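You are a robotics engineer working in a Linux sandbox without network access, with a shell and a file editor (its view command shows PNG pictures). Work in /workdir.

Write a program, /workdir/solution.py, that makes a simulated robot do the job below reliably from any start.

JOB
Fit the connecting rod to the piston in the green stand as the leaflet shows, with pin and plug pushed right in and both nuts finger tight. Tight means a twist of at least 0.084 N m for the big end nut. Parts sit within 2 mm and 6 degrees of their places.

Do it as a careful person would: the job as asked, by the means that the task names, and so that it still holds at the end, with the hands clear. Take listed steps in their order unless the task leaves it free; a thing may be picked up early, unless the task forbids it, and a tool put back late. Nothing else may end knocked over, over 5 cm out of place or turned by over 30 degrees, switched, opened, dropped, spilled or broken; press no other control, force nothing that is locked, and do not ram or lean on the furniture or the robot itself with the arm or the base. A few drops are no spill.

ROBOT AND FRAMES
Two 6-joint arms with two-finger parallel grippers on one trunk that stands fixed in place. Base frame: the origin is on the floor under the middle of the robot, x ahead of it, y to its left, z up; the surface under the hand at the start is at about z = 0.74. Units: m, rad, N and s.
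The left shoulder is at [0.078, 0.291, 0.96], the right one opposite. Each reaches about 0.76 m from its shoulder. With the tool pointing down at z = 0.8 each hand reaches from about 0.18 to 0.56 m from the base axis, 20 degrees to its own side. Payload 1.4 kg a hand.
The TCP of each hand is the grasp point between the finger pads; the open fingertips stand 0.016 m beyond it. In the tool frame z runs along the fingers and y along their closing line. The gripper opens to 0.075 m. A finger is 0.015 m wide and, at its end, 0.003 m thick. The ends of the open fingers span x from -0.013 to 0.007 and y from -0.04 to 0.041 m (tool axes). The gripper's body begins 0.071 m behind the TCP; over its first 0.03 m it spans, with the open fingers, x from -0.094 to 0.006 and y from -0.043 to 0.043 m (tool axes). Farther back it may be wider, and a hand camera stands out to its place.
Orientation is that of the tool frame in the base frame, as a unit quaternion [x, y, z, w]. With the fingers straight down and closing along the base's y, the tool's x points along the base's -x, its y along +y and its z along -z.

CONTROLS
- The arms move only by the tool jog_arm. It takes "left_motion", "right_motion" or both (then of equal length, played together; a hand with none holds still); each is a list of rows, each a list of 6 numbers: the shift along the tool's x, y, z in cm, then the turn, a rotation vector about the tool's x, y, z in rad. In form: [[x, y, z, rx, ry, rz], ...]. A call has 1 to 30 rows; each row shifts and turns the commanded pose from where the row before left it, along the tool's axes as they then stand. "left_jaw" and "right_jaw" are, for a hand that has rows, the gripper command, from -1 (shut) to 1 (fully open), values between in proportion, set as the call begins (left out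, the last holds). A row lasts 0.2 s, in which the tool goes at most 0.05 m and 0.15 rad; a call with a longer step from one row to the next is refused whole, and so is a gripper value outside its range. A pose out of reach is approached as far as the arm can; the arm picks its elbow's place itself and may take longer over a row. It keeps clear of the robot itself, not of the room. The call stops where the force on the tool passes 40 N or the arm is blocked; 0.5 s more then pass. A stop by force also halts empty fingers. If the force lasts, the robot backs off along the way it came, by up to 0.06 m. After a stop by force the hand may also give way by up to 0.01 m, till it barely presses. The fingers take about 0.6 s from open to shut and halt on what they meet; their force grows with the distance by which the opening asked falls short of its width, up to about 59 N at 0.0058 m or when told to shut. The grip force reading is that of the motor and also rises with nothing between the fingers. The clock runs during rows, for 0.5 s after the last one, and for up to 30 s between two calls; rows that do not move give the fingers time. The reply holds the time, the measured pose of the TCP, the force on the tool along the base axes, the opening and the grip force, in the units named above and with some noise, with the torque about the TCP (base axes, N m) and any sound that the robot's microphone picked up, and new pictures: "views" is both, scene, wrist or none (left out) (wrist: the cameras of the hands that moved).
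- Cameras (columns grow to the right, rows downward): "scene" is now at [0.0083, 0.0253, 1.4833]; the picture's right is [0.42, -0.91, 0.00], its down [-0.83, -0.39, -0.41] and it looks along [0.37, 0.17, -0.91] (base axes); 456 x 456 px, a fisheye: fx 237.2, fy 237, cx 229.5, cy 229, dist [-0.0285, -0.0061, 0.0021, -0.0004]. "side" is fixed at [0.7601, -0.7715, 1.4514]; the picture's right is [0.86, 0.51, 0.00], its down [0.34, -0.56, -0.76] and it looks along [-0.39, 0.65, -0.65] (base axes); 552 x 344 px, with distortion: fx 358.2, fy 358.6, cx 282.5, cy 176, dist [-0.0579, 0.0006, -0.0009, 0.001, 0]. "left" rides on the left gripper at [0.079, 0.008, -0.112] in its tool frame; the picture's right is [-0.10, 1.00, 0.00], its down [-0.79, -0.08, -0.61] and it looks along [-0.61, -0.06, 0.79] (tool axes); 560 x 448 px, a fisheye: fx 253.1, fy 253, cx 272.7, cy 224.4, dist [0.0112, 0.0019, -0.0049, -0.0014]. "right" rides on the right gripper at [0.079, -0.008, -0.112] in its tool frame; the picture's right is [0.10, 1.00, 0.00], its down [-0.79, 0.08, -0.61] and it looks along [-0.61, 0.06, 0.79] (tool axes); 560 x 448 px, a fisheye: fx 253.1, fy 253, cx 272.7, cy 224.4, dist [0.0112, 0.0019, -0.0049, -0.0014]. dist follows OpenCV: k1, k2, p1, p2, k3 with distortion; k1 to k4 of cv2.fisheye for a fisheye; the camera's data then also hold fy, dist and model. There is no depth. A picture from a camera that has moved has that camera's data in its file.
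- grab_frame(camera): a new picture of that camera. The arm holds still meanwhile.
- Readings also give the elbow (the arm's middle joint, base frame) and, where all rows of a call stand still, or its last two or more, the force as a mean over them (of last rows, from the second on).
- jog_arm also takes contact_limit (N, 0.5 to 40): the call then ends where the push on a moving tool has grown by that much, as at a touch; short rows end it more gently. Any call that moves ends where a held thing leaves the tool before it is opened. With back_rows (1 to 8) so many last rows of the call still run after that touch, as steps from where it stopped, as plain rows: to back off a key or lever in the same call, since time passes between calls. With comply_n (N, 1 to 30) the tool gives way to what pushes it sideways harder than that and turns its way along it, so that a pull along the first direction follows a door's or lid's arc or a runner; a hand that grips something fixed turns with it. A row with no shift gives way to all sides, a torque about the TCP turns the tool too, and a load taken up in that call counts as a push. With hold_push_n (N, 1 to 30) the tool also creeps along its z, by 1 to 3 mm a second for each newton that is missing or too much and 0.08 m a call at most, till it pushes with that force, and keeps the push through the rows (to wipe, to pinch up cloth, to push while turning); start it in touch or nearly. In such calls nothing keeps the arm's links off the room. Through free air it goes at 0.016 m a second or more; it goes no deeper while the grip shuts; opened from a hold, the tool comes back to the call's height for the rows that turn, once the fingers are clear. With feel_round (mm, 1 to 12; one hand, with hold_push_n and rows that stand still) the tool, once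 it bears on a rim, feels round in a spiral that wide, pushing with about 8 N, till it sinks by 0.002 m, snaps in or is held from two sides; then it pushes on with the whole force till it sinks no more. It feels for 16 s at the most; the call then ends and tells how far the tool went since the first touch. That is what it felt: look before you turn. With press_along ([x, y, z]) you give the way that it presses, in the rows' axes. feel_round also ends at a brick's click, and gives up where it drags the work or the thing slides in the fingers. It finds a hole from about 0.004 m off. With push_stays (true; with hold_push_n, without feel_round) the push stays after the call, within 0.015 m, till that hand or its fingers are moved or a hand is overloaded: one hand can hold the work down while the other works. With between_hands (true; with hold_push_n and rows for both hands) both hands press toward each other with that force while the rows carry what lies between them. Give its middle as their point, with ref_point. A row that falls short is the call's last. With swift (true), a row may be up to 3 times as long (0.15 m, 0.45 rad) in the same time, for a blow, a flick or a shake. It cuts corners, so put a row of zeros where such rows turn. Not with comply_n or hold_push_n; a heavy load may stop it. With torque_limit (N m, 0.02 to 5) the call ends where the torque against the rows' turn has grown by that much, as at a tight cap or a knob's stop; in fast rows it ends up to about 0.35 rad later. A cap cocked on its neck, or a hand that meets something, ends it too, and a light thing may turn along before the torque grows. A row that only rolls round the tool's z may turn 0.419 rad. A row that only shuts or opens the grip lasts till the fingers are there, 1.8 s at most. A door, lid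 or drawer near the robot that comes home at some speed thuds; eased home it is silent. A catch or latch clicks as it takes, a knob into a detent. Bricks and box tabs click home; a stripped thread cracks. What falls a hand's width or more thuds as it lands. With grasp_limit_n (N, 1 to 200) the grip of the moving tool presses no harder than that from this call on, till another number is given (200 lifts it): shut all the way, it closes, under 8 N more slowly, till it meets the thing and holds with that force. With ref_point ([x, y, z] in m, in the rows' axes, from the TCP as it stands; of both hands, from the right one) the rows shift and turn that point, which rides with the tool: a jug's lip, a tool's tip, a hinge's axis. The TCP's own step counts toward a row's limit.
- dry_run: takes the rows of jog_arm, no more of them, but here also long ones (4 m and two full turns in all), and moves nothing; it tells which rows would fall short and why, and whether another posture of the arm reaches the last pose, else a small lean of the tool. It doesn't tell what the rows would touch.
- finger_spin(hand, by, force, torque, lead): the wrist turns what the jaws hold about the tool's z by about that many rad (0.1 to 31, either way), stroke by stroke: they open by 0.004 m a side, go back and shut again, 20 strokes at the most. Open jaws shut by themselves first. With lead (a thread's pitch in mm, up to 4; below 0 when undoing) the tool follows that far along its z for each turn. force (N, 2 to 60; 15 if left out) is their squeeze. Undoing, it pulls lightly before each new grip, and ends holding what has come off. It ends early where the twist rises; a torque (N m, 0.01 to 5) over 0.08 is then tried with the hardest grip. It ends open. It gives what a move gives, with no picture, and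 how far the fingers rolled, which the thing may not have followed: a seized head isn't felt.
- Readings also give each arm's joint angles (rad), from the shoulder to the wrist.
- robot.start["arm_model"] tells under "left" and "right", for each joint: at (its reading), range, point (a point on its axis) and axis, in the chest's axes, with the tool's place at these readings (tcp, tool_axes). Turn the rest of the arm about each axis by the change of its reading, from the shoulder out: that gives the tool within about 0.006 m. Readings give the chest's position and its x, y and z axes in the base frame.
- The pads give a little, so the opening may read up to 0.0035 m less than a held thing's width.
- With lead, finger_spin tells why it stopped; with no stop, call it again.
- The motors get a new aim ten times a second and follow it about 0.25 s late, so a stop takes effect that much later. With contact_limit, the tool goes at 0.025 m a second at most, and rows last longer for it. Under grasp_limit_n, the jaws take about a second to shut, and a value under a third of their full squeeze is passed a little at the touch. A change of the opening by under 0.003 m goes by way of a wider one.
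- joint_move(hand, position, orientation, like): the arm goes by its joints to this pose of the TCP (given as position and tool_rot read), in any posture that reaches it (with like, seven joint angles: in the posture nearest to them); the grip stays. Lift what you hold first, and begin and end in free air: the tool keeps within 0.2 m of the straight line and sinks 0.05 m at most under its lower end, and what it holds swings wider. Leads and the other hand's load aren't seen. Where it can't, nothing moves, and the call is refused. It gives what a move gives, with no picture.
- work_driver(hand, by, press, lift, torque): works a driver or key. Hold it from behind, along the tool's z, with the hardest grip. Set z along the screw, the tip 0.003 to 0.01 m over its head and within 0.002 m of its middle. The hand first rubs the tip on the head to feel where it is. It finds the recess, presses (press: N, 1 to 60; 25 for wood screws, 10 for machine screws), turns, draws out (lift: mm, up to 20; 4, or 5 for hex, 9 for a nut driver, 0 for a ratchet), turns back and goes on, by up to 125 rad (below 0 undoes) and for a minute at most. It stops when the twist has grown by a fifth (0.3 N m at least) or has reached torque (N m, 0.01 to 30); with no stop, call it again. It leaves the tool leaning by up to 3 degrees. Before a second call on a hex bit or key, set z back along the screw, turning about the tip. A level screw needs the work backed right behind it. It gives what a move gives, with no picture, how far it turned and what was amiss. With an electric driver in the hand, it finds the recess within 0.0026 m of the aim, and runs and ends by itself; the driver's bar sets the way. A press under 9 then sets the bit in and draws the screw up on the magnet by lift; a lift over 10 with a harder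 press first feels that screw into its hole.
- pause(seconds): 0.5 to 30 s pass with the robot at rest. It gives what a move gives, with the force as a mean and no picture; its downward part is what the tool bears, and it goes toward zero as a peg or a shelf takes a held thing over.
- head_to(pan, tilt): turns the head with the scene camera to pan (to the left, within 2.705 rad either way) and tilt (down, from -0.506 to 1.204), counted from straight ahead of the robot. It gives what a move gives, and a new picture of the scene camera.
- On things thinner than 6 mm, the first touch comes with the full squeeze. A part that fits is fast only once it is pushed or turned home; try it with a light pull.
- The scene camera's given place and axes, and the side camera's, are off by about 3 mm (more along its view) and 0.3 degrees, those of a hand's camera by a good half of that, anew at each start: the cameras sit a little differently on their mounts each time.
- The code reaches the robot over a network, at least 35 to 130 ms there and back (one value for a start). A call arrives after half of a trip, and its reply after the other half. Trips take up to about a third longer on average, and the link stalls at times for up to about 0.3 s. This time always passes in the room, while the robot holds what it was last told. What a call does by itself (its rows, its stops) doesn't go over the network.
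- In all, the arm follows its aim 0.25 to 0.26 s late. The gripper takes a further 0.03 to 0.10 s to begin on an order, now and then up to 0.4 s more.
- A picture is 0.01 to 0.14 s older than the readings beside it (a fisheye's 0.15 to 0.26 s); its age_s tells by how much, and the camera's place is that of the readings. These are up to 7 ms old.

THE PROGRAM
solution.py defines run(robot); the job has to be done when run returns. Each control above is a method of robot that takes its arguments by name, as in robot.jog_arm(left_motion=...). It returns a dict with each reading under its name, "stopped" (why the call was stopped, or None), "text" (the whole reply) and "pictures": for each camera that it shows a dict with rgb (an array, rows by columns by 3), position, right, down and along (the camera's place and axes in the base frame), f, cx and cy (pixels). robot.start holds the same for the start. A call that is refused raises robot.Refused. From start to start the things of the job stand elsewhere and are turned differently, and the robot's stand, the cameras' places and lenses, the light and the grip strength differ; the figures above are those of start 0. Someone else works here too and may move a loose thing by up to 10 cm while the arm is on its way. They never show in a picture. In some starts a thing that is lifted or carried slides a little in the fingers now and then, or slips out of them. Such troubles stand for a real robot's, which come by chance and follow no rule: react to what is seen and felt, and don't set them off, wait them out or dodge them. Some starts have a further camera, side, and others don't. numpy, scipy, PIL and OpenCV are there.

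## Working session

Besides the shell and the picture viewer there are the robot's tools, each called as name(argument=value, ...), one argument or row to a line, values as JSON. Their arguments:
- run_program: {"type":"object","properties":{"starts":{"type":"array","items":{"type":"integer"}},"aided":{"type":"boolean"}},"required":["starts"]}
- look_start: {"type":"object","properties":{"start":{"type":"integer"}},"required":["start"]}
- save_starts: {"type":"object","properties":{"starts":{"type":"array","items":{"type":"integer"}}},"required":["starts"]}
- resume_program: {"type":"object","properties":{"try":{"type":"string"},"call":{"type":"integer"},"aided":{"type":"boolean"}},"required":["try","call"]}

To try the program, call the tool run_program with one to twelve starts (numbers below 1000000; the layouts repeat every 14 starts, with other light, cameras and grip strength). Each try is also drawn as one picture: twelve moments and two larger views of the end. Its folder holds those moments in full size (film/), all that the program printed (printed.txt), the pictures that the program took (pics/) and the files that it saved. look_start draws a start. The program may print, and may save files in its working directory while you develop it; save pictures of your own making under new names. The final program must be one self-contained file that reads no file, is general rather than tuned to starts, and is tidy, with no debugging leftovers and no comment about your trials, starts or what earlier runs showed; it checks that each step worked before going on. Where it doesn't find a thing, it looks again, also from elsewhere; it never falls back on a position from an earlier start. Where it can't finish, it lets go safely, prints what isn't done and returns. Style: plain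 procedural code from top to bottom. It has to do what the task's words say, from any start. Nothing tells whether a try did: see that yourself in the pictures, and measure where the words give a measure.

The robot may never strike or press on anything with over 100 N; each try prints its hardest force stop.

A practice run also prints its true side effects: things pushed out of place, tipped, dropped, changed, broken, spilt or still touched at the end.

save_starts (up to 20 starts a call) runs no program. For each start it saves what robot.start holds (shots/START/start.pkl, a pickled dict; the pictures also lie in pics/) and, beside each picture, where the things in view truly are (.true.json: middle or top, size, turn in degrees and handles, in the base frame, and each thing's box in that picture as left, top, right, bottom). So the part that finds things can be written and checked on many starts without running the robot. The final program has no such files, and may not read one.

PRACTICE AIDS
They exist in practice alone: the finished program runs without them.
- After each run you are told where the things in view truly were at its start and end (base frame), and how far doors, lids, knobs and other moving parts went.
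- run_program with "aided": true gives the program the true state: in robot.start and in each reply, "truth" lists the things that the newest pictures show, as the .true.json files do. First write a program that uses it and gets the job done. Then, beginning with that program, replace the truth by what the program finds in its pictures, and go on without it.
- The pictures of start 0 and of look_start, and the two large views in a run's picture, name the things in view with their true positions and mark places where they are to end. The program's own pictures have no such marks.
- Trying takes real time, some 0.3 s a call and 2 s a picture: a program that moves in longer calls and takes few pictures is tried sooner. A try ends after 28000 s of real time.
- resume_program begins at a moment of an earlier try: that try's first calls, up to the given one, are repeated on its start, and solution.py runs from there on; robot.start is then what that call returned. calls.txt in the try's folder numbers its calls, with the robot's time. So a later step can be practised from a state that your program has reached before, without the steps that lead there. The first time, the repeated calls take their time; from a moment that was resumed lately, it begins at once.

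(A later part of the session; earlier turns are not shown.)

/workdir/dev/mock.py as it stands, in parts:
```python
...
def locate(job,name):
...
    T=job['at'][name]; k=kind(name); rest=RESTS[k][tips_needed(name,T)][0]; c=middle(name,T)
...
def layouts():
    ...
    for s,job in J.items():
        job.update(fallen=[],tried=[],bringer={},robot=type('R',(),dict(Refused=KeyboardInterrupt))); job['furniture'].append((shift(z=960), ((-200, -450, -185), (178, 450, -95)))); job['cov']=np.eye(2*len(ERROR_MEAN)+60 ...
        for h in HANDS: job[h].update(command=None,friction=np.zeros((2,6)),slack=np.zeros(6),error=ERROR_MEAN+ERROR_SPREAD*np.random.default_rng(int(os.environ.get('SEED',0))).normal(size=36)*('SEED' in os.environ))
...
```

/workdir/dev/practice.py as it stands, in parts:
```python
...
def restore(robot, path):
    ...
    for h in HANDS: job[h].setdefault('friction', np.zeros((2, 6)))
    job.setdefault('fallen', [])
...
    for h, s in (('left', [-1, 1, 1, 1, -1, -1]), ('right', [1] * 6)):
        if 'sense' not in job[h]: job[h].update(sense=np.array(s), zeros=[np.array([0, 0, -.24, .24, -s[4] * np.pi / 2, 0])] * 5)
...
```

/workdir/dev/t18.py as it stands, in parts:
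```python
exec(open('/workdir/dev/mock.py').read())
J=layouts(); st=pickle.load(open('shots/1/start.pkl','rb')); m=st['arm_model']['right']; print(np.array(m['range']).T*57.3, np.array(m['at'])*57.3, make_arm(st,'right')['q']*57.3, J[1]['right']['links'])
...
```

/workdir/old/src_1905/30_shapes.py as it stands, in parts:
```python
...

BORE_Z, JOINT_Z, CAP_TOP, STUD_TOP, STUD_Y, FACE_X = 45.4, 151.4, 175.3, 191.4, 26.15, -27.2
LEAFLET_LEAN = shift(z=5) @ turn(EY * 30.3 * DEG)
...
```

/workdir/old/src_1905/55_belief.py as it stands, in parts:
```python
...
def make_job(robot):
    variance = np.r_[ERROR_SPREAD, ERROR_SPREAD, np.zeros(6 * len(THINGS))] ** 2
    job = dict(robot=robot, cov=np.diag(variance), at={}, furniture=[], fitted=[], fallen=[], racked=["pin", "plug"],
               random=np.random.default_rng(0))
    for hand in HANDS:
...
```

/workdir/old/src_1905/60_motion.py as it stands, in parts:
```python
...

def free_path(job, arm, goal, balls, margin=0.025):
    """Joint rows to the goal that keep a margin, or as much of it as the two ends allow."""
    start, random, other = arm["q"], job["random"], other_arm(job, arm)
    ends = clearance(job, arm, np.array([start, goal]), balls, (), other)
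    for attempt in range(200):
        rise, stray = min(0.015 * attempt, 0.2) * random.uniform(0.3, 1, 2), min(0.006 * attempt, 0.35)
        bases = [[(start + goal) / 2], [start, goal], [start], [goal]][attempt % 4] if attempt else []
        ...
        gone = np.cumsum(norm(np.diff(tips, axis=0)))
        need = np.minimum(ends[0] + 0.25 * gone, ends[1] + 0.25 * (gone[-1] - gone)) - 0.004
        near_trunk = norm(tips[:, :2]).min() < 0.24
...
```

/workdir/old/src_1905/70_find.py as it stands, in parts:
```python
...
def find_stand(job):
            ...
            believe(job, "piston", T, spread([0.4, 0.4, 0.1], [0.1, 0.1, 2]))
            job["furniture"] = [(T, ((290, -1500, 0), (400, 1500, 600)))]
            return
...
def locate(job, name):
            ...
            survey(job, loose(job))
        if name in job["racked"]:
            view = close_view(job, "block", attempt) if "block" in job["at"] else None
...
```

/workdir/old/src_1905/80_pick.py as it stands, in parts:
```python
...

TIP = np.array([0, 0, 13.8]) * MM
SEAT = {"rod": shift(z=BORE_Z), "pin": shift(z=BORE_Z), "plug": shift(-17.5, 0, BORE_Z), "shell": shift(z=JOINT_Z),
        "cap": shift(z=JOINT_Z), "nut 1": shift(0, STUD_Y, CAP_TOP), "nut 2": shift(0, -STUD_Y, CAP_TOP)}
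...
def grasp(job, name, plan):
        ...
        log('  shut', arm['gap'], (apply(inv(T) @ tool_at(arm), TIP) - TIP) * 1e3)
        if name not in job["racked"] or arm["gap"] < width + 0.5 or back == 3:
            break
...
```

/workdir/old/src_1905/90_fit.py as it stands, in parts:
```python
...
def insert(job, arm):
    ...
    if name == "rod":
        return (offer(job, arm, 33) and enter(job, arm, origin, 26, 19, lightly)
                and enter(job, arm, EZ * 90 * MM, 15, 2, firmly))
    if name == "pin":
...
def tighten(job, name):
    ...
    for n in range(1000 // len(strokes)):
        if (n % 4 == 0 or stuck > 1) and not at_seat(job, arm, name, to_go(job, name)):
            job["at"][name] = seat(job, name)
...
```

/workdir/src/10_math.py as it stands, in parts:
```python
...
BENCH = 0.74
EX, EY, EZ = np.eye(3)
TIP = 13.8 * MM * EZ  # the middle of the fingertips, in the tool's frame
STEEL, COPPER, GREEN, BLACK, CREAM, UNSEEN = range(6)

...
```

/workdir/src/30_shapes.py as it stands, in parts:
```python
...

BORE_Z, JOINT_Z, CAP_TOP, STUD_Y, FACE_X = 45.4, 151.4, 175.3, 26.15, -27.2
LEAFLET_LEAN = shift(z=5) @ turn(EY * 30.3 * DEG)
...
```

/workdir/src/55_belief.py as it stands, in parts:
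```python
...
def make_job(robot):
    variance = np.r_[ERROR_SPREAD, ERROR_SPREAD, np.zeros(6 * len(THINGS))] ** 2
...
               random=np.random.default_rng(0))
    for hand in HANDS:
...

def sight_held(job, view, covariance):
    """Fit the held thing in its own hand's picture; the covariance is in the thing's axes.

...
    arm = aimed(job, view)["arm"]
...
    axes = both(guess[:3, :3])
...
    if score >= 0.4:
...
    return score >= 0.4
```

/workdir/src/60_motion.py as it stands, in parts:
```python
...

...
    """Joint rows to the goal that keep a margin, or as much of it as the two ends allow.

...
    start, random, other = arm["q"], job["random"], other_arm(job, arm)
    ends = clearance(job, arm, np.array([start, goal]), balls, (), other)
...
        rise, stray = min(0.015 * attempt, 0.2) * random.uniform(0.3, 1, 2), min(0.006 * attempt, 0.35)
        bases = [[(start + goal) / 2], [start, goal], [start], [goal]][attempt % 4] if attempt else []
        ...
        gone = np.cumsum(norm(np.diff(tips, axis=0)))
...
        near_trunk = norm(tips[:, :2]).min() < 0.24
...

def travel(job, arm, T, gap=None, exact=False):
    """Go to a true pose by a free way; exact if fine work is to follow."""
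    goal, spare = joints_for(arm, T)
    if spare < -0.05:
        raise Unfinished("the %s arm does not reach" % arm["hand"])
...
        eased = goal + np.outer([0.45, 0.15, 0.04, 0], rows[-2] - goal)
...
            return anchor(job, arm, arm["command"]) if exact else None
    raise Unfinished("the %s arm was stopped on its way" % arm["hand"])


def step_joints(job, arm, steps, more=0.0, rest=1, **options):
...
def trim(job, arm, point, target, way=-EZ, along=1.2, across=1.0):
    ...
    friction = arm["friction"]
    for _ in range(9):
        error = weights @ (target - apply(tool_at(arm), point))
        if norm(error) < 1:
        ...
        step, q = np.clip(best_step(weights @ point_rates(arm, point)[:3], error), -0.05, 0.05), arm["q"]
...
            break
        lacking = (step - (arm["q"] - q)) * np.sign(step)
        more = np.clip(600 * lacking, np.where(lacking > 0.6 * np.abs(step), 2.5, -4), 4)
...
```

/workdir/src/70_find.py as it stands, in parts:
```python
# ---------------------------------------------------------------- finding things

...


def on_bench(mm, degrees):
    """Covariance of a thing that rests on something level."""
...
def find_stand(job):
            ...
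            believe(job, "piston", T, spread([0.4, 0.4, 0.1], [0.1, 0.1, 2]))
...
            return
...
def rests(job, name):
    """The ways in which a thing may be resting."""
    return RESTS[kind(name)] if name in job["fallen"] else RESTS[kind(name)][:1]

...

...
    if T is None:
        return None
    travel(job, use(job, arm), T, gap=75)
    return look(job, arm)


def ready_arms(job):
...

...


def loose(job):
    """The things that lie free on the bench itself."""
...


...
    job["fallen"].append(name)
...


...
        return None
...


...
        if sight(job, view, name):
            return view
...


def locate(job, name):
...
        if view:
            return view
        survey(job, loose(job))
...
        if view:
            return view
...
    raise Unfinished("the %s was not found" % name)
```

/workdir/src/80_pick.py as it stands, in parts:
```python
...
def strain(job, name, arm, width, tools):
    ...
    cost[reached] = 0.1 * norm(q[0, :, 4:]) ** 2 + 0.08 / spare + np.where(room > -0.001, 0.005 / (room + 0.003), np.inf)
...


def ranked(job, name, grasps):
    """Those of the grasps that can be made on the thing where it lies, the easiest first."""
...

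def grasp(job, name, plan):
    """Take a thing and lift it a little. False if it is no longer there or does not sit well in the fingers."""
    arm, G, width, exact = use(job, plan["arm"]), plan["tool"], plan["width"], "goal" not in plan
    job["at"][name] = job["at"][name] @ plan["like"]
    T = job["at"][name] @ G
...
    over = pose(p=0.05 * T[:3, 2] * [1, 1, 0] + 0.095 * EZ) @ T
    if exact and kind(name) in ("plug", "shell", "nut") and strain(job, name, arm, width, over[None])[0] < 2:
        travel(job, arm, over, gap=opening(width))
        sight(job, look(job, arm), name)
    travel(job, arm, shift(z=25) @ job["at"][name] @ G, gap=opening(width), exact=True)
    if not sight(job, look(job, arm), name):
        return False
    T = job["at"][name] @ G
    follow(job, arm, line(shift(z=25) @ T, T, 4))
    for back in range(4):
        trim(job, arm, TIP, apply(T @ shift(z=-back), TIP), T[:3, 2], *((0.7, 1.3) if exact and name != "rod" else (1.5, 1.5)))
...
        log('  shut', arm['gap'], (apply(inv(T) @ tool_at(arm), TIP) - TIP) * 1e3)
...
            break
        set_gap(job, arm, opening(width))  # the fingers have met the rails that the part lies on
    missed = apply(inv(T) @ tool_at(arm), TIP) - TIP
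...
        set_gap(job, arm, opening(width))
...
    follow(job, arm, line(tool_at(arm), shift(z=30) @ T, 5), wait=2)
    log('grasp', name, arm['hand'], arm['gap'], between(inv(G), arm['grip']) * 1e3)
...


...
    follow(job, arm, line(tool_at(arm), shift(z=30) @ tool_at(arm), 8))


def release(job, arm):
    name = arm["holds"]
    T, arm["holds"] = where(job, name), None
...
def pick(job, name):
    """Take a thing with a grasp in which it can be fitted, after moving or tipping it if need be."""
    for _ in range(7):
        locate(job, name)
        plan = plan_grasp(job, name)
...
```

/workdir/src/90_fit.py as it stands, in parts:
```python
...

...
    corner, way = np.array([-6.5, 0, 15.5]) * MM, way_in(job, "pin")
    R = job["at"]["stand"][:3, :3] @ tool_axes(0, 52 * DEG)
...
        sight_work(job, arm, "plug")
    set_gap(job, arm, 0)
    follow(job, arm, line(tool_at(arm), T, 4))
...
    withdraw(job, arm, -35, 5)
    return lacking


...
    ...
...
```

View /workdir/v/a.png

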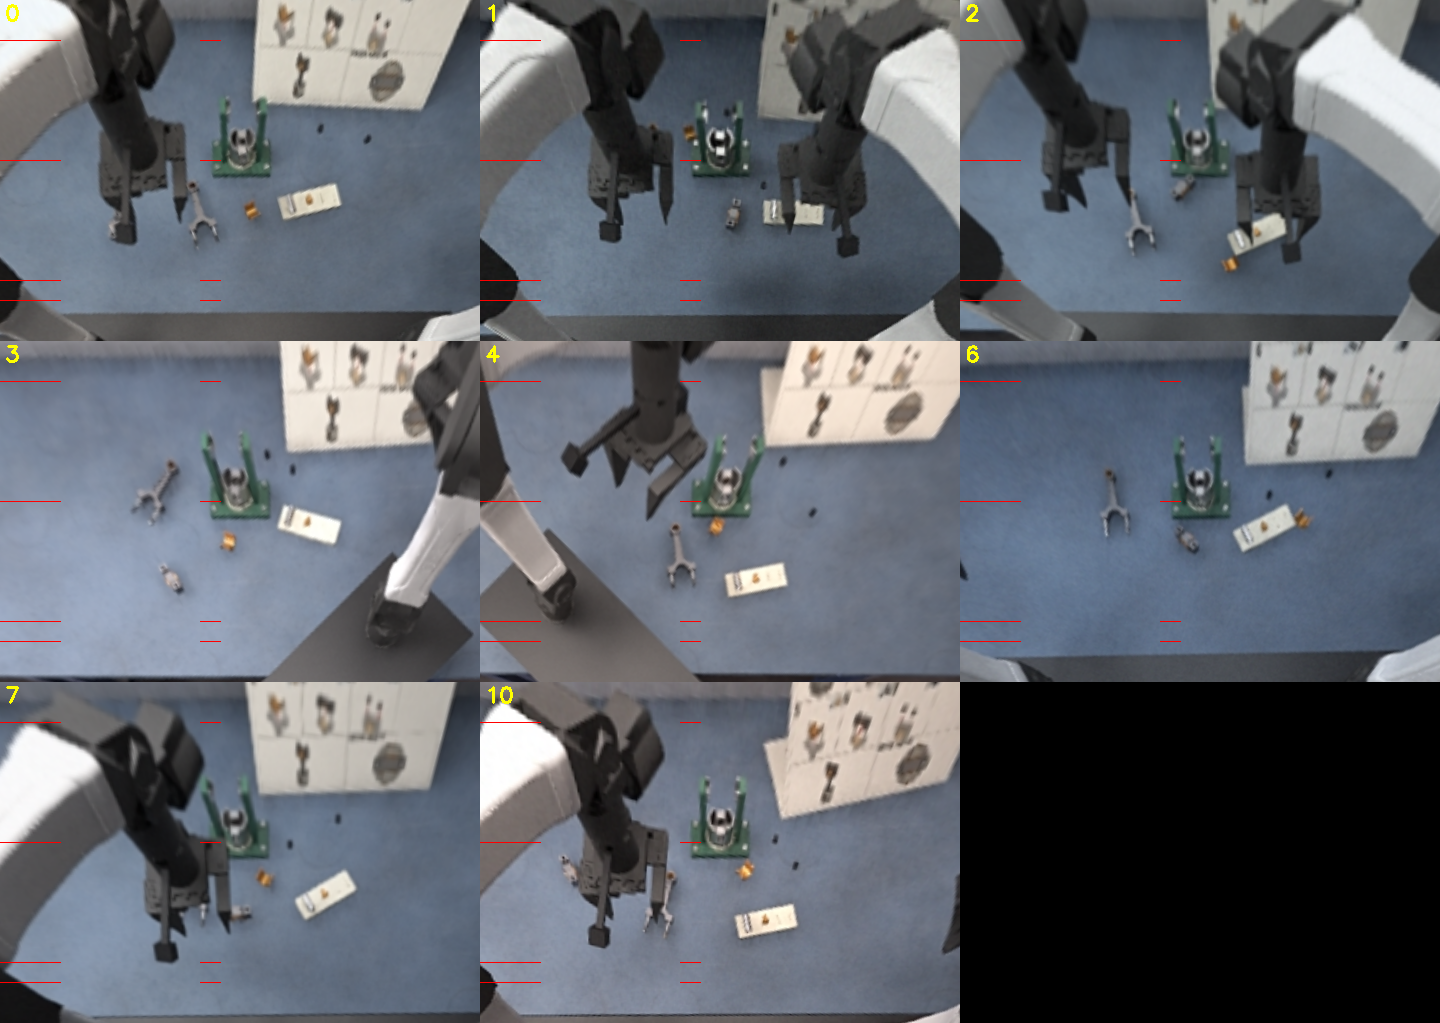

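```bash
cd /workdir && python3 - <<'E'
exec(open('dev/ed.py').read())
# belief
sub('src/55_belief.py','''    job = dict(robot=robot, cov=np.diag(variance), at={}, furniture=[], fitted=[], fallen=[], racked=["pin", "plug"],
               random=np.random.default_rng(0))''','''    trunk = (pose(p=robot.start["chest position"]), ((-200, -450, -185), (178, 450, -95)))
    job = dict(robot=robot, cov=np.diag(variance), at={}, furniture=[trunk], fitted=[], fallen=[], tried=[], bringer={},
               random=np.random.default_rng(0))''')
redef('src/55_belief.py','sight_held','''
def sight_held(job, view, covariance):
    """Fit the held thing in its own hand's picture; the covariance is in the thing's axes.

    Where it matches less well than before, it may have slid in the fingers and is sought more widely."""
    arm = aimed(job, view)["arm"]
    name, tool = arm["holds"], tool_at(arm)
    guess, solid, known = where(job, name), MESH[kind(name)], others(job, name)
    axes = both(guess[:3, :3])
    found, _, score = search(view, solid, guess, axes @ covariance @ axes.T, known)
    if score < arm["match"] - 0.15:
        slide = spread([4, 0.3, 4], [1, 9, 1], carried(guess[:3, 3] - apply(tool, TIP)) @ both(tool[:3, :3]))
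        guesses = nudge(guess, job["random"].multivariate_normal(np.zeros(6), slide, 14))
        slid, better = best_fit(view, solid, guesses, slide / 4, [], job["random"], 4)
        log('slid?', score, better, between(guess, slid) * 1e3)
        if better > score + 0.1:
            found, score = slid, better
    if score >= 0.4:
        arm["grip"], arm["match"] = inv(tool) @ found, score
    return score >= 0.4
''')
sub('src/80_pick.py','TIP = np.array([0, 0, 13.8]) * MM\n','')
sub('src/10_math.py','EX, EY, EZ = np.eye(3)\n','EX, EY, EZ = np.eye(3)\nTIP = 13.8 * MM * EZ  # the middle of the fingertips, in the tool\'s frame\n')
redef('src/10_math.py','blend','')
sub('src/30_shapes.py','CAP_TOP, STUD_TOP, STUD_Y, FACE_X = 45.4, 151.4, 175.3, 191.4,','CAP_TOP, STUD_Y, FACE_X = 45.4, 151.4, 175.3,')
# motion
sub('src/60_motion.py','def free_path(job, arm, goal, balls, margin=0.025):\n    """Joint rows to the goal that keep a margin, or as much of it as the two ends allow."""',
 'def free_path(job, arm, goal, balls, first):\n    """Joint rows to the goal that keep a margin, or as much of it as the two ends allow.\n\n    The first attempt is straight; later ones rise and stray more and more."""')
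sub('src/60_motion.py','    for attempt in range(200):\n        rise, stray = min(0.015 * attempt, 0.2) * random.uniform(0.3, 1, 2), min(0.006 * attempt, 0.35)',
 '    for margin, attempt in itertools.product((0.025, 0.008), range(first, 150)):\n        rise, stray = min(0.015 * attempt, 0.2) * random.uniform(0.3, 1, 2), min(0.006 * attempt, 0.35)')
sub('src/60_motion.py','need = np.minimum(ends[0] + 0.25 * gone, ends[1] + 0.25 * (gone[-1] - gone)) - 0.004','need = np.minimum(ends[0] + 10 * margin * gone, ends[1] + 10 * margin * (gone[-1] - gone)) - 0.004')
redef('src/60_motion.py','travel','''
def travel(job, arm, T, gap=None, exact=False):
    """Go to a true pose by a free way; exact if fine work is to follow."""
    goal, spare = joints_for(arm, T)
    if spare < -0.05:
        raise Unfinished("the %s arm does not reach" % arm["hand"])
    for first in (0, 5, 13):
        rows = np.vstack([arm["q"], free_path(job, arm, goal, load_balls(arm, gap or arm["gap"]), first)])
        eased = goal + np.outer([0.45, 0.15, 0.04, 0], rows[-2] - goal)
        wait = 3 if gap and gap < arm["gap"] - 3 and len(rows) < 8 else 0
        if run_joints(job, arm, np.vstack([rows[1:-1], eased]), gap=gap, wait=wait):
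            return anchor(job, arm, arm["command"]) if exact else None
    raise Unfinished("the %s arm was stopped on its way" % arm["hand"])
''')
sub('src/60_motion.py','''        step_joints(job, arm, step[None])
        lacking''','''        if not step_joints(job, arm, step[None]):
            break
        lacking''')
# find
sub('src/70_find.py','job["furniture"] = [(T, ((290, -1500, 0), (400, 1500, 600)))]','job["furniture"].append((T, ((290, -1500, 0), (400, 1500, 600))))  # the wall behind the bench')
sub('src/70_find.py','return RESTS[kind(name)] if name in job["fallen"] else','return RESTS[kind(name)] if name in job["fallen"] else')
redef('src/70_find.py','close_view','''
def close_view(job, point, distance, slant=0):
    """A picture of a point on the bench from above, or from one of several slants. None if no hand gets there."""
    direction = -EZ + 0.7 * bool(slant) * rot(EZ * 2.1 * slant) @ EX
    choices = [(*viewpoint(job, arm, point, direction, distance), arm) for arm in ready_arms(job)]
    T, _, arm = min(choices, key=lambda choice: choice[1], default=(None, None, None))
    if T is None:
        return None
    travel(job, use(job, arm), T, gap=75)
    return look(job, arm)
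''')
redef('src/70_find.py','loose','''
def racked(job, name):
    """Whether a part is taken to lie in its rails on the block."""
    return name in RACK and name not in job["fitted"] and (name not in job["at"] or job["at"][name][2, 3] > BENCH + 0.014)


def loose(job):
    """The things that lie free on the bench itself."""
    return [name for name in THINGS[2:] if name not in job["fitted"] and not racked(job, name)]


def lose(job, name, point):
    """Note that a thing may lie any way up; it is first looked for below a point."""
    job["fallen"].append(name)
    believe(job, name, pose(p=[*point[:2], BENCH]) @ RESTS[kind(name)][0][0], on_bench(5, 15))


def seek(job, name, slant=0, reach=0.07):
    """Look for a thing closely, about where it is believed to be. Returns the view in which it is found."""
    if name not in job["at"]:
        return None
    reach = 0.16 if name in ("rod", "block") else reach
    view = close_view(job, middle(name, job["at"][name]), 0.14 + 0.45 * reach + 0.02 * slant, slant)
    return view if view and recognise(job, view, name, reach) else None


def find_on_block(job, name):
    for slant in range(2):
        view = seek(job, "block", slant) or locate(job, "block")
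        for part in RACK:
            if racked(job, part):
                believe(job, part, job["at"]["block"] @ RACK[part], spread([1.5, 1.5, 0.5], [0.5, 0.5, 1]) * 4 ** slant)
        if sight(job, view, name):
            return view
    return lose(job, name, job["at"][name][:3, 3])
''')
redef('src/70_find.py','locate','''
def locate(job, name):
    """Find a loose thing exactly: where it is believed to be, where the head sees it, or anywhere on the bench."""
    view = racked(job, name) and find_on_block(job, name)
    for slant in range(3):
        view = view or seek(job, name, slant)
        if view:
            return view
        survey(job, loose(job))
    spots = apply(job["at"]["stand"], list(itertools.product((-0.24, -0.08, 0.1), np.linspace(-0.4, 0.4, 6), [0])))
    last = job["at"].get(name, job["at"]["stand"])[:3, 3]
    for point in spots[np.argsort(norm(spots - last))]:
        lose(job, name, point)
        view = seek(job, name, reach=0.15) and seek(job, name)
        if view:
            return view
    del job["at"][name]
    raise Unfinished("the %s was not found" % name)
''')
sub('src/70_find.py','''# ---------------------------------------------------------------- finding things

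''','''# ---------------------------------------------------------------- finding things

RACK = dict(pin=shift(0, 49.3, 17.7), plug=shift(1.3, 4.2, 17.7))


''')
# pick
s=open('src/80_pick.py').read().replace('name in job["racked"]','racked(job, name)').replace('name not in job["racked"]','not racked(job, name)'); open('src/80_pick.py','w').write(s)
sub('src/80_pick.py','''    return cost


def ranked''','''    return cost + sum(0.7 * (np.abs((tools - T) * [1, 1, 1, 30]).max((1, 2)) < 0.15) for T in job["tried"])


def ranked''')
redef('src/80_pick.py','grasp','''
def grasp(job, name, plan):
    """Take a thing and lift it a little. False if it is no longer there or does not sit well in the fingers."""
    arm, G, width, exact = use(job, plan["arm"]), plan["tool"], plan["width"], "goal" not in plan
    job["at"][name] = job["at"][name] @ plan["like"]
    T = job["at"][name] @ G
    job["tried"].append(T)
    over = pose(p=0.05 * T[:3, 2] * [1, 1, 0] + 0.095 * EZ) @ T
    if exact and kind(name) in ("plug", "shell", "nut") and strain(job, name, arm, width, over[None])[0] < 2:
        travel(job, arm, over, gap=opening(width))
        sight(job, look(job, arm), name)
    travel(job, arm, shift(z=25) @ job["at"][name] @ G, gap=opening(width), exact=True)
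    if not sight(job, look(job, arm), name):
        return False
    T = job["at"][name] @ G
    follow(job, arm, line(shift(z=25) @ T, T, 4))
    for back in range(4):
        trim(job, arm, TIP, apply(T @ shift(z=-back), TIP), T[:3, 2], *((0.7, 1.3) if exact and name != "rod" else (1.5, 1.5)))
        set_gap(job, arm, 0, grasp_limit_n=45 if name == "rod" else 30)
        log('  shut', arm['gap'], (apply(inv(T) @ tool_at(arm), TIP) - TIP) * 1e3)
        if not racked(job, name) or arm["gap"] < width + 0.5 or back == 3:
            break
        set_gap(job, arm, opening(width))  # the fingers have met the rails that the part lies on
    missed = apply(inv(T) @ tool_at(arm), TIP) - TIP
    if not (width - 5 if exact else 7) < arm["gap"] < width + 3:
        set_gap(job, arm, opening(width))
        return rise(job, arm)
    arm.update(holds=name, grip=pose(p=-missed * [1, 0, 1]) @ inv(G), match=0.6)
    follow(job, arm, line(tool_at(arm), shift(z=30) @ T, 5), wait=2)
    log('grasp', name, arm['hand'], arm['gap'], between(inv(G), arm['grip']) * 1e3)
    return not exact or sight_held(job, look(job, arm), spread(1.5, [3, 5, 3])) or put_down(job, arm, T)


def rise(job, arm):
    follow(job, arm, line(tool_at(arm), shift(z=30) @ tool_at(arm), 8))
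''')
sub('src/80_pick.py','''    release(job, arm)
    follow(job, arm, line(tool_at(arm), shift(z=30) @ tool_at(arm), 8))''','''    release(job, arm)
    rise(job, arm)''')
sub('src/80_pick.py','for _ in range(9):\n        locate','for _ in range(7):\n        locate')
# fit
sub('src/90_fit.py','''        return (offer(job, arm, 33) and enter(job, arm, origin, 26, 19, lightly)
                and enter(job, arm, EZ * 90 * MM, 15, 2, firmly))''','''        return (offer(job, arm, 33) and enter(job, arm, origin, 26, 22, lightly)
                and enter(job, arm, EZ * 90 * MM, 15, 10.5, firmly[:3])
                and work_part(job, arm, EZ * 90 * MM, 2.5, firmly[:3]) < 10)''')
redef('src/90_fit.py','poke','''
def poke(job, arm, end, start, efforts):
    """Push with the shut fingertips along the bore to an end, from so many mm before it. Returns the mm it lacks."""
    corner, way = np.array([-6.5, 0, 15.5]) * MM, way_in(job, "pin")
    R = job["at"]["stand"][:3, :3] @ tool_axes(0, 52 * DEG)
    T = pose(R, end - (start + 6) * MM * way - R @ corner)
    if norm(between(tool_at(arm), T)[:3]) > 0.05 or norm(between(tool_at(arm), T)[3:]) > 0.3:
        travel(job, use(job, arm), pose(p=-0.025 * way) @ T, gap=40, exact=True)
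        sight_work(job, arm, "plug")
    set_gap(job, arm, 0)
    follow(job, arm, line(tool_at(arm), T, 4))
    all(trim(job, arm, corner, end - mm * MM * way, way, 1.5, 2) for mm in np.linspace(start + 2, 0, 2 + int(start / 6)))
    lacking = work_in(job, arm, corner, end + 2 * MM * way, way, efforts) - 2
    withdraw(job, arm, -35, 5)
    return lacking


def step_aside(job, arm):
    """Take the hand's camera to where it sees how far things stand out of the piston's mouth."""
    mouth, way = apply(seat(job, "pin"), EX * (FACE_X - 8) * MM), way_in(job, "pin")
    aside = rot(EZ * np.sign(bearing(mouth, arm["base"]) - bearing(way)) * 50 * DEG) @ way - 0.3 * EZ
    T, _ = viewpoint(job, arm, mouth, aside, 0.19, margin=0.015)
    travel(job, arm, tool_at(arm) if T is None else T, gap=75)
''')
redef('src/90_fit.py','at_seat','''
def in_work(job, arm, name, mm):
    """Look whether a part that was let go is about so many mm before its seat, and note how it sits."""
    T = before_seat(job, name, mm)
    slack = spread([4, 0.5, 0.5], 1.5, both(T[:3, :3])) if name in RACK else spread([1, 1, 4], [4, 3, 3])
    believe(job, name, T, slack + spread(0, [0, 0, 25]) * (kind(name) == "nut"))
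    view = sight_work(job, arm, name)
    seen = sight(job, view, name, dict(pin=0.5, plug=0.3).get(name, 0.55))
    log('in_work', name, seen, misfit(job, name), between(seat(job, name), where(job, name))[3:] / DEG, truth(job, name))
    return copper_in_mouth(job, view) if name == "plug" else seen
''')
redef('src/90_fit.py','is_home','''
def is_home(job, name):
    """Whether a part was last seen at its seat. The shell may lie a little askew, since the cap levels it."""
    off = between(seat(job, name), job["at"][name])
    askew = norm(off[3:5] if kind(name) == "nut" else off[3:]) / DEG
    return to_go(job, name) < 1.6 and norm(off[:3]) < 3.5 * MM and askew < (12 if name == "shell" else 5)
''')
redef('src/90_fit.py','push_pin','''
def push_pin(job, arm):
    """Push the pin in till its end is at the piston's face; the plug takes it the rest of the way."""
    mouth = apply(seat(job, "pin"), EX * (FACE_X - 1) * MM)
    lacking = poke(job, arm, mouth, max(to_go(job, "pin") - 6, 2), [(0.5, 0), (3, 0), (6, 1), (9, 2)])
    job["at"]["pin"] = before_seat(job, "pin", lacking + 7.7)
    return lacking < 2
''')
redef('src/90_fit.py','push_plug','''
def push_plug(job, arm):
    """Push the plug in till it stops, and look from the side whether it is home."""
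    for force in (8, 11, 14):
        log('poked', poke(job, arm, apply(seat(job, "plug"), -EX * 10 * MM), 5, [(1, 0), (force / 2, 0), (force, 0.7)]))
        step_aside(job, arm)
        if in_work(job, arm, "plug", 0) and is_home(job, "plug"):
            return True
    return False
''')
sub('src/90_fit.py','not at_seat(job, arm, name, to_go(job, name))','not in_work(job, arm, name, max(to_go(job, name), 0))')
redef('src/90_fit.py','lose','')
redef('src/90_fit.py','place','''
def at_stand(job, name):
    return name in job["at"] and norm(misfit(job, name)) < 80 and where(job, name)[2, 3] > BENCH + 0.035


def let_go(job, arm):
    """Open the fingers; at the stand, draw back to where the part can be seen."""
    name = arm["holds"]
    job["bringer"][name] = arm["hand"]
    release(job, arm)
    if not at_stand(job, name):
        return lose(job, name, job["at"][name][:3, 3])
    job["at"][name] = before_seat(job, name, to_go(job, name) if name in RACK else 7.5 * (kind(name) == "nut"))
    withdraw(job, arm, *dict(rod=(-40, 0), pin=(-30, 0), plug=(-15, 0), nut=(-5, 22)).get(kind(name), (-30, 15)))
    if name == "rod":
        set_gap(job, arm, 75)


def advance(job, name):
    """One try at fitting a part, from wherever it is now. True if it is then home."""
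    if holder(job, name) or not at_stand(job, name):
        arm = holder(job, name) or pick(job, name)
        checkpoint(job, name)
        if not insert(job, arm):
            follow(job, arm, line(tool_at(arm), seat(job, name) @ STANDOFF[kind(name)] @ inv(arm["grip"]), 5))
            return put_back(job, arm)
        let_go(job, arm)
    arm = job[job["bringer"][name]]
    if name == "pin":
        step_aside(job, arm)
    if not in_work(job, arm, name, to_go(job, name)):
        return lose(job, name, apply(job["at"]["stand"], -0.06 * EX))
    checkpoint(job, name + 'in')
    if kind(name) == "nut":
        return tighten(job, name)
    if name in RACK:
        return push_pin(job, arm) if name == "pin" else push_plug(job, arm)
    if is_home(job, name):
        return True
    grasp(job, name, next(plan for plan in fitting_grasps(job, name) if plan["arm"] is arm))
    return False
''')
redef('src/90_fit.py','fit_part','''
def fit_part(job, name):
    """Fit a part and check that it is home, trying again where it is not."""
    for _ in range(7):
        try:
            if advance(job, name):
                job["fitted"].append(name)
                believe(job, name, seat(job, name), spread([0.5, 0.5, 0.2], 0.3))
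                checkpoint(job, name + 'done')
                return
        except Slipped as trouble:
            print("Trying again: %s." % trouble)
            log('SLIPPED', name)
            let_go(job, holder(job, name))
        except (Unfinished, job["robot"].Refused) as trouble:
            print("Trying again: %s." % trouble)
            log(traceback.format_exc(limit=-3))
    raise Unfinished("the %s would not go home" % name)
''')
sub('src/90_fit.py','''        arms = {name: fit_part(job, name) for name in SEAT}
        if not push_plug(job, arms["plug"]):''','''        for name in SEAT:
            fit_part(job, name)
        if not push_plug(job, job[job["bringer"]["plug"]]):''')
sub('dev/mock.py',"job.update(fallen=[],racked=['pin','plug'])","job.update(fallen=[],tried=[],bringer={},robot=type('R',(),dict(Refused=KeyboardInterrupt))); job['furniture'].append((shift(z=960), ((-200, -450, -185), (178, 450, -95))))")
sub('dev/mock.py',"if name in job['racked']: return","if racked(job,name): return")
sub('dev/practice.py',"    job.setdefault('fallen', [])\n","    job.setdefault('fallen', [])\n    if 'tried' not in job: job.update(tried=[], bringer={}); job['furniture'].append((shift(z=960), ((-200, -450, -185), (178, 450, -95))))\n")
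E
dev/build.sh dev/practice.py dev/x5.py; python3 dev/names.py solution.py; timeout 500 python3 dev/mock.py 0 1 2 3 4 5 6 7 8 9 10 11 12 13
```

```text
1995 solution.py
unused ['force', 'os', 'restore']
0 4s 152 379.40000000000003 ['rod right 1.8*', 'rod left 0.5', 'pin right 0.6', 'plug right 0.4', 'shell left 0.4', 'cap left 0.9', 'nut 1 right 0.7', '120 62', 'nut 2 right 0.6', '120 62']
1 9s 164 407.40000000000003 ['rod left 1.9*', 'rod right 0.4', 'pin right 0.7', 'plug right 0.4', 'shell left 2.7', 'cap right 0.7', 'nut 1 right 4.0*', 'nut 1 left 0.6', '120 68', 'nut 2 right 0.6', '120 68']
2 8s 164 392.20000000000005 ['rod left 1.9*', 'rod left 0.5', 'pin right 1.1', 'plug right 0.5', 'shell right 1.9*', 'shell left 0.4', 'cap left 1.3', 'nut 1 left 0.7', '120 50', 'nut 2 right 0.8', '120 50']
3 2s 150 338.6 ['rod right 4.7*', 'rod right 0.5', 'pin right 0.8', 'plug right 0.5', 'shell right 0.4', 'cap right 0.6', 'nut 1 right 0.6', '120 50', 'nut 2 right 0.8', '120 50']
4 7s 169 384.5 ['rod left 0.9', 'pin left 1.5', 'plug left 1.0', 'shell left 2.2*', 'shell left 0.5', 'cap left 2.2*', 'cap left 0.6', 'nut 1 left 3.1*', 'nut 1 left 0.5', '120 50', 'nut 2 left 0.8', '120 50']
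5 4s 154 369.8 ['rod left 2.0*', 'rod right 0.4', 'pin right 0.6', 'plug right 0.4', 'shell right 0.9', 'cap left 0.7', 'nut 1 right 0.6', '120 62', 'nut 2 right 0.6', '120 62']
6 4s 155 374.3 ['rod left 2.0*', 'rod right 0.4', 'pin right 0.6', 'plug right 0.4', 'shell right 1.5', 'cap left 0.7', 'nut 1 right 0.6', '120 68', 'nut 2 right 0.5', '120 62']
7 7s 161 375.5 ['rod left 2.1*', 'rod left 0.5', 'pin left 0.8', 'plug left 0.7', 'shell left 0.4', 'cap left 0.5', 'nut 1 left 0.7', '120 62', 'nut 2 right 2.3*', 'nut 2 left 0.6', '120 68']
8 4s 155 374.90000000000003 ['rod left 1.9*', 'rod right 0.4', 'pin left 0.6', 'plug left 0.3', 'shell left 1.3', 'cap right 0.7', 'nut 1 right 0.7', '120 68', 'nut 2 right 0.8', '120 68']
9 7s 161 375.70000000000005 ['rod left 2.7*', 'rod right 0.7', 'pin right 2.2*', 'pin left 0.7', 'plug left 1.4', 'shell left 0.5', 'cap left 1.0', 'nut 1 left 0.5', '120 50', 'nut 2 left 0.9', '120 56']
10 5s 152 330.0 ['rod right 1.3', 'pin right 0.7', 'plug right 0.4', 'shell right 0.6', 'cap left 2.7*', 'cap right 1.0', 'nut 1 right 0.7', '60 50', 'nut 2 right 0.6', '60 50']
11 9s 175 424.5 ['rod left 2.0*', 'rod right 0.4', 'pin right 0.6', 'plug right 0.4', 'shell right 2.0*', 'shell left 0.4', 'cap left 2.4*', 'cap right 0.6', 'nut 1 right 0.7', '120 62', 'nut 2 right 0.6', '120 62']
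12 4s 155 377.1 ['rod left 1.9*', 'rod right 0.4', 'pin right 0.6', 'plug right 0.4', 'shell left 0.4', 'cap left 0.6', 'nut 1 right 0.6', '120 62', 'nut 2 right 0.5', '120 62']
13 3s 156 387.0 ['rod left 2.4*', 'rod right 0.6', 'pin left 0.6', 'plug left 0.3', 'shell right 0.9', 'cap left 0.8', 'nut 1 right 0.6', '120 62', 'nut 2 right 0.6', '120 62']
```

```bash
cd /workdir && python3 - <<'E'
exec(open('dev/ed.py').read())
sub('src/90_fit.py','''        stuck = (stuck + 1) * stroke(job, arm, sweep, to_go(job, name) < 2)
''','''        stuck = (stuck + 1) * stroke(job, arm, sweep, to_go(job, name) < 2)
        gone = arm["gap"] < 9
''')
sub('src/90_fit.py','''        log('  back', between(sweep[0], tool_at(arm)) * 1e3, lead * 1e3)
''','''        log('  back', between(sweep[0], tool_at(arm)) * 1e3, lead * 1e3)
        if gone:
            break
''')
E
dev/build.sh dev/practice.py dev/x5.py
```

```text
1998 solution.py
```

run_program(
  starts=[1,3,6,7],
  aided=true,
)

```text
start 1: the program ran to its end; ended at 2097 s after 1205 calls; force stops 0; side effects: none; picture: runs/028_start1/film.png
truly, at the start (base frame, m): connecting rod middle [0.581, 0.2, 0.749], turned -121.0 degrees; gudgeon pin middle [0.436, -0.129, 0.758], turned -91.0 degrees; pin plug middle [0.437, -0.174, 0.758], turned -91.0 degrees; bearing shell middle [0.626, 0.074, 0.75], turned 19.0 degrees; rod cap middle [0.429, -0.03, 0.752], turned 163.0 degrees; big end nut middle [0.684, -0.016, 0.746], turned 102.0 degrees; big end nut middle [0.504, -0.106, 0.746], turned -47.0 degrees; pin block middle [0.435, -0.179, 0.747], turned -91.0 degrees; engine piston middle [0.57, 0.0, 0.781], turned -90.0 degrees
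truly, at the end (base frame, m): connecting rod middle [0.57, 0.0, 0.852], turned 90.0 degrees; gudgeon pin middle [0.571, 0.0, 0.786], turned -90.0 degrees; pin plug middle [0.551, 0.0, 0.786], turned -90.0 degrees; bearing shell middle [0.571, 0.001, 0.881], turned 90.0 degrees; rod cap middle [0.57, 0.0, 0.903], turned 90.0 degrees; big end nut middle [0.381, 0.159, 0.746], turned 98.0 degrees
Stopped: the nut 1 would not go home. Not fitted: nut 1, nut 2.

start 3: the program ran to its end; ended at 699 s after 261 calls; force stops 0; side effects: none; picture: runs/028_start3/film.png
truly, at the start (base frame, m): connecting rod middle [0.7, -0.204, 0.749], turned -167.0 degrees; gudgeon pin middle [0.424, -0.385, 0.758], turned -151.0 degrees; pin plug middle [0.385, -0.408, 0.758], turned -151.0 degrees; bearing shell middle [0.489, -0.236, 0.75], turned 116.0 degrees; rod cap middle [0.523, -0.075, 0.752], turned -8.0 degrees; big end nut middle [0.576, -0.457, 0.746], turned -133.0 degrees; big end nut middle [0.506, -0.475, 0.746], turned 134.0 degrees; pin block middle [0.381, -0.409, 0.747], turned -151.0 degrees; leaflet middle [0.482, -0.719, 0.873], turned -131.0 degrees
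truly, at the end (base frame, m): connecting rod middle [0.457, -0.153, 0.767], turned 44.0 degrees; gudgeon pin middle [0.424, -0.385, 0.758], turned -151.0 degrees; pin plug middle [0.385, -0.408, 0.758], turned -151.0 degrees; bearing shell middle [0.489, -0.236, 0.75], turned 116.0 degrees; rod cap middle [0.49, -0.062, 0.752], turned -23.0 degrees; big end nut middle [0.576, -0.457, 0.746], turned -133.0 degrees; big end nut middle [0.506, -0.475, 0.746], turned 134.0 degrees; pin block middle [0.381, -0.409, 0.747], turned -151.0 degrees; leaflet middle [0.482, -0.719, 0.873], turned -131.0 degrees; engine piston middle [0.545, -0.332, 0.781], turned -135.0 degrees
Trying again: the rod slipped out of the fingers.
Trying again: the rod slipped out of the fingers.
Trying again: the rod was not found.
Trying again: the rod was not found.
Trying again: the right arm was stopped on its way.
Trying again: the right arm was stopped on its way.
Trying again: the left arm was stopped on its way.
Stopped: the rod would not go home. Not fitted: rod, pin, plug, shell, cap, nut 1, nut 2.

start 6: the program ran to its end; ended at 1227 s after 514 calls; force stops 0; side effects: none; picture: runs/028_start6/film.png
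truly, at the start (base frame, m): connecting rod middle [0.565, 0.215, 0.749], turned -83.0 degrees; gudgeon pin middle [0.475, -0.112, 0.758], turned -64.0 degrees; pin plug middle [0.496, -0.152, 0.758], turned -64.0 degrees; bearing shell middle [0.515, -0.25, 0.75], turned 51.0 degrees; rod cap middle [0.469, 0.036, 0.752], turned 44.0 degrees; big end nut middle [0.58, -0.169, 0.746], turned -106.0 degrees; big end nut middle [0.629, -0.317, 0.746], turned 149.0 degrees
truly, at the end (base frame, m): connecting rod middle [0.57, 0.0, 0.852], turned 90.0 degrees; gudgeon pin middle [0.571, 0.0, 0.786], turned -90.0 degrees; pin plug middle [0.551, 0.0, 0.786], turned -90.0 degrees; bearing shell middle [0.57, 0.0, 0.881], turned 90.0 degrees; rod cap middle [0.571, 0.0, 0.903], turned 91.0 degrees; big end nut middle [0.57, -0.026, 0.921], turned -147.0 degrees; big end nut middle [0.57, 0.026, 0.921], turned 156.0 degrees
All parts are fitted.

start 7: the program ran to its end; ended at 1839 s after 685 calls; force stops 0; side effects: none; picture: runs/028_start7/film.png
truly, at the start (base frame, m): connecting rod middle [0.487, 0.26, 0.749], turned -97.0 degrees; gudgeon pin middle [0.457, -0.018, 0.758], turned -60.0 degrees; pin plug middle [0.481, -0.056, 0.758], turned -60.0 degrees; bearing shell middle [0.523, 0.087, 0.75], turned 61.0 degrees; rod cap middle [0.437, 0.156, 0.752], turned -84.0 degrees; big end nut middle [0.608, 0.025, 0.746], turned 167.0 degrees; big end nut middle [0.669, -0.094, 0.746], turned 72.0 degrees; pin block middle [0.482, -0.061, 0.747], turned -60.0 degrees; engine piston middle [0.62, 0.15, 0.781], turned -90.0 degrees
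truly, at the end (base frame, m): connecting rod middle [0.62, 0.15, 0.852], turned 90.0 degrees; gudgeon pin middle [0.617, 0.15, 0.786], turned -91.0 degrees; pin plug middle [0.563, -0.064, 0.747], turned 151.0 degrees; bearing shell middle [0.523, 0.087, 0.75], turned 61.0 degrees; rod cap middle [0.437, 0.156, 0.752], turned -84.0 degrees; big end nut middle [0.608, 0.025, 0.746], turned 167.0 degrees; big end nut middle [0.669, -0.094, 0.746], turned 72.0 degrees
Trying again: the plug was not found.
Trying again: the plug was not found.
Trying again: the plug was not found.
Trying again: the plug was not found.
Trying again: the plug was not found.
Trying again: the plug was not found.
Trying again: the plug was not found.
Stopped: the plug would not go home. Not fitted: plug, shell, cap, nut 1, nut 2.
```

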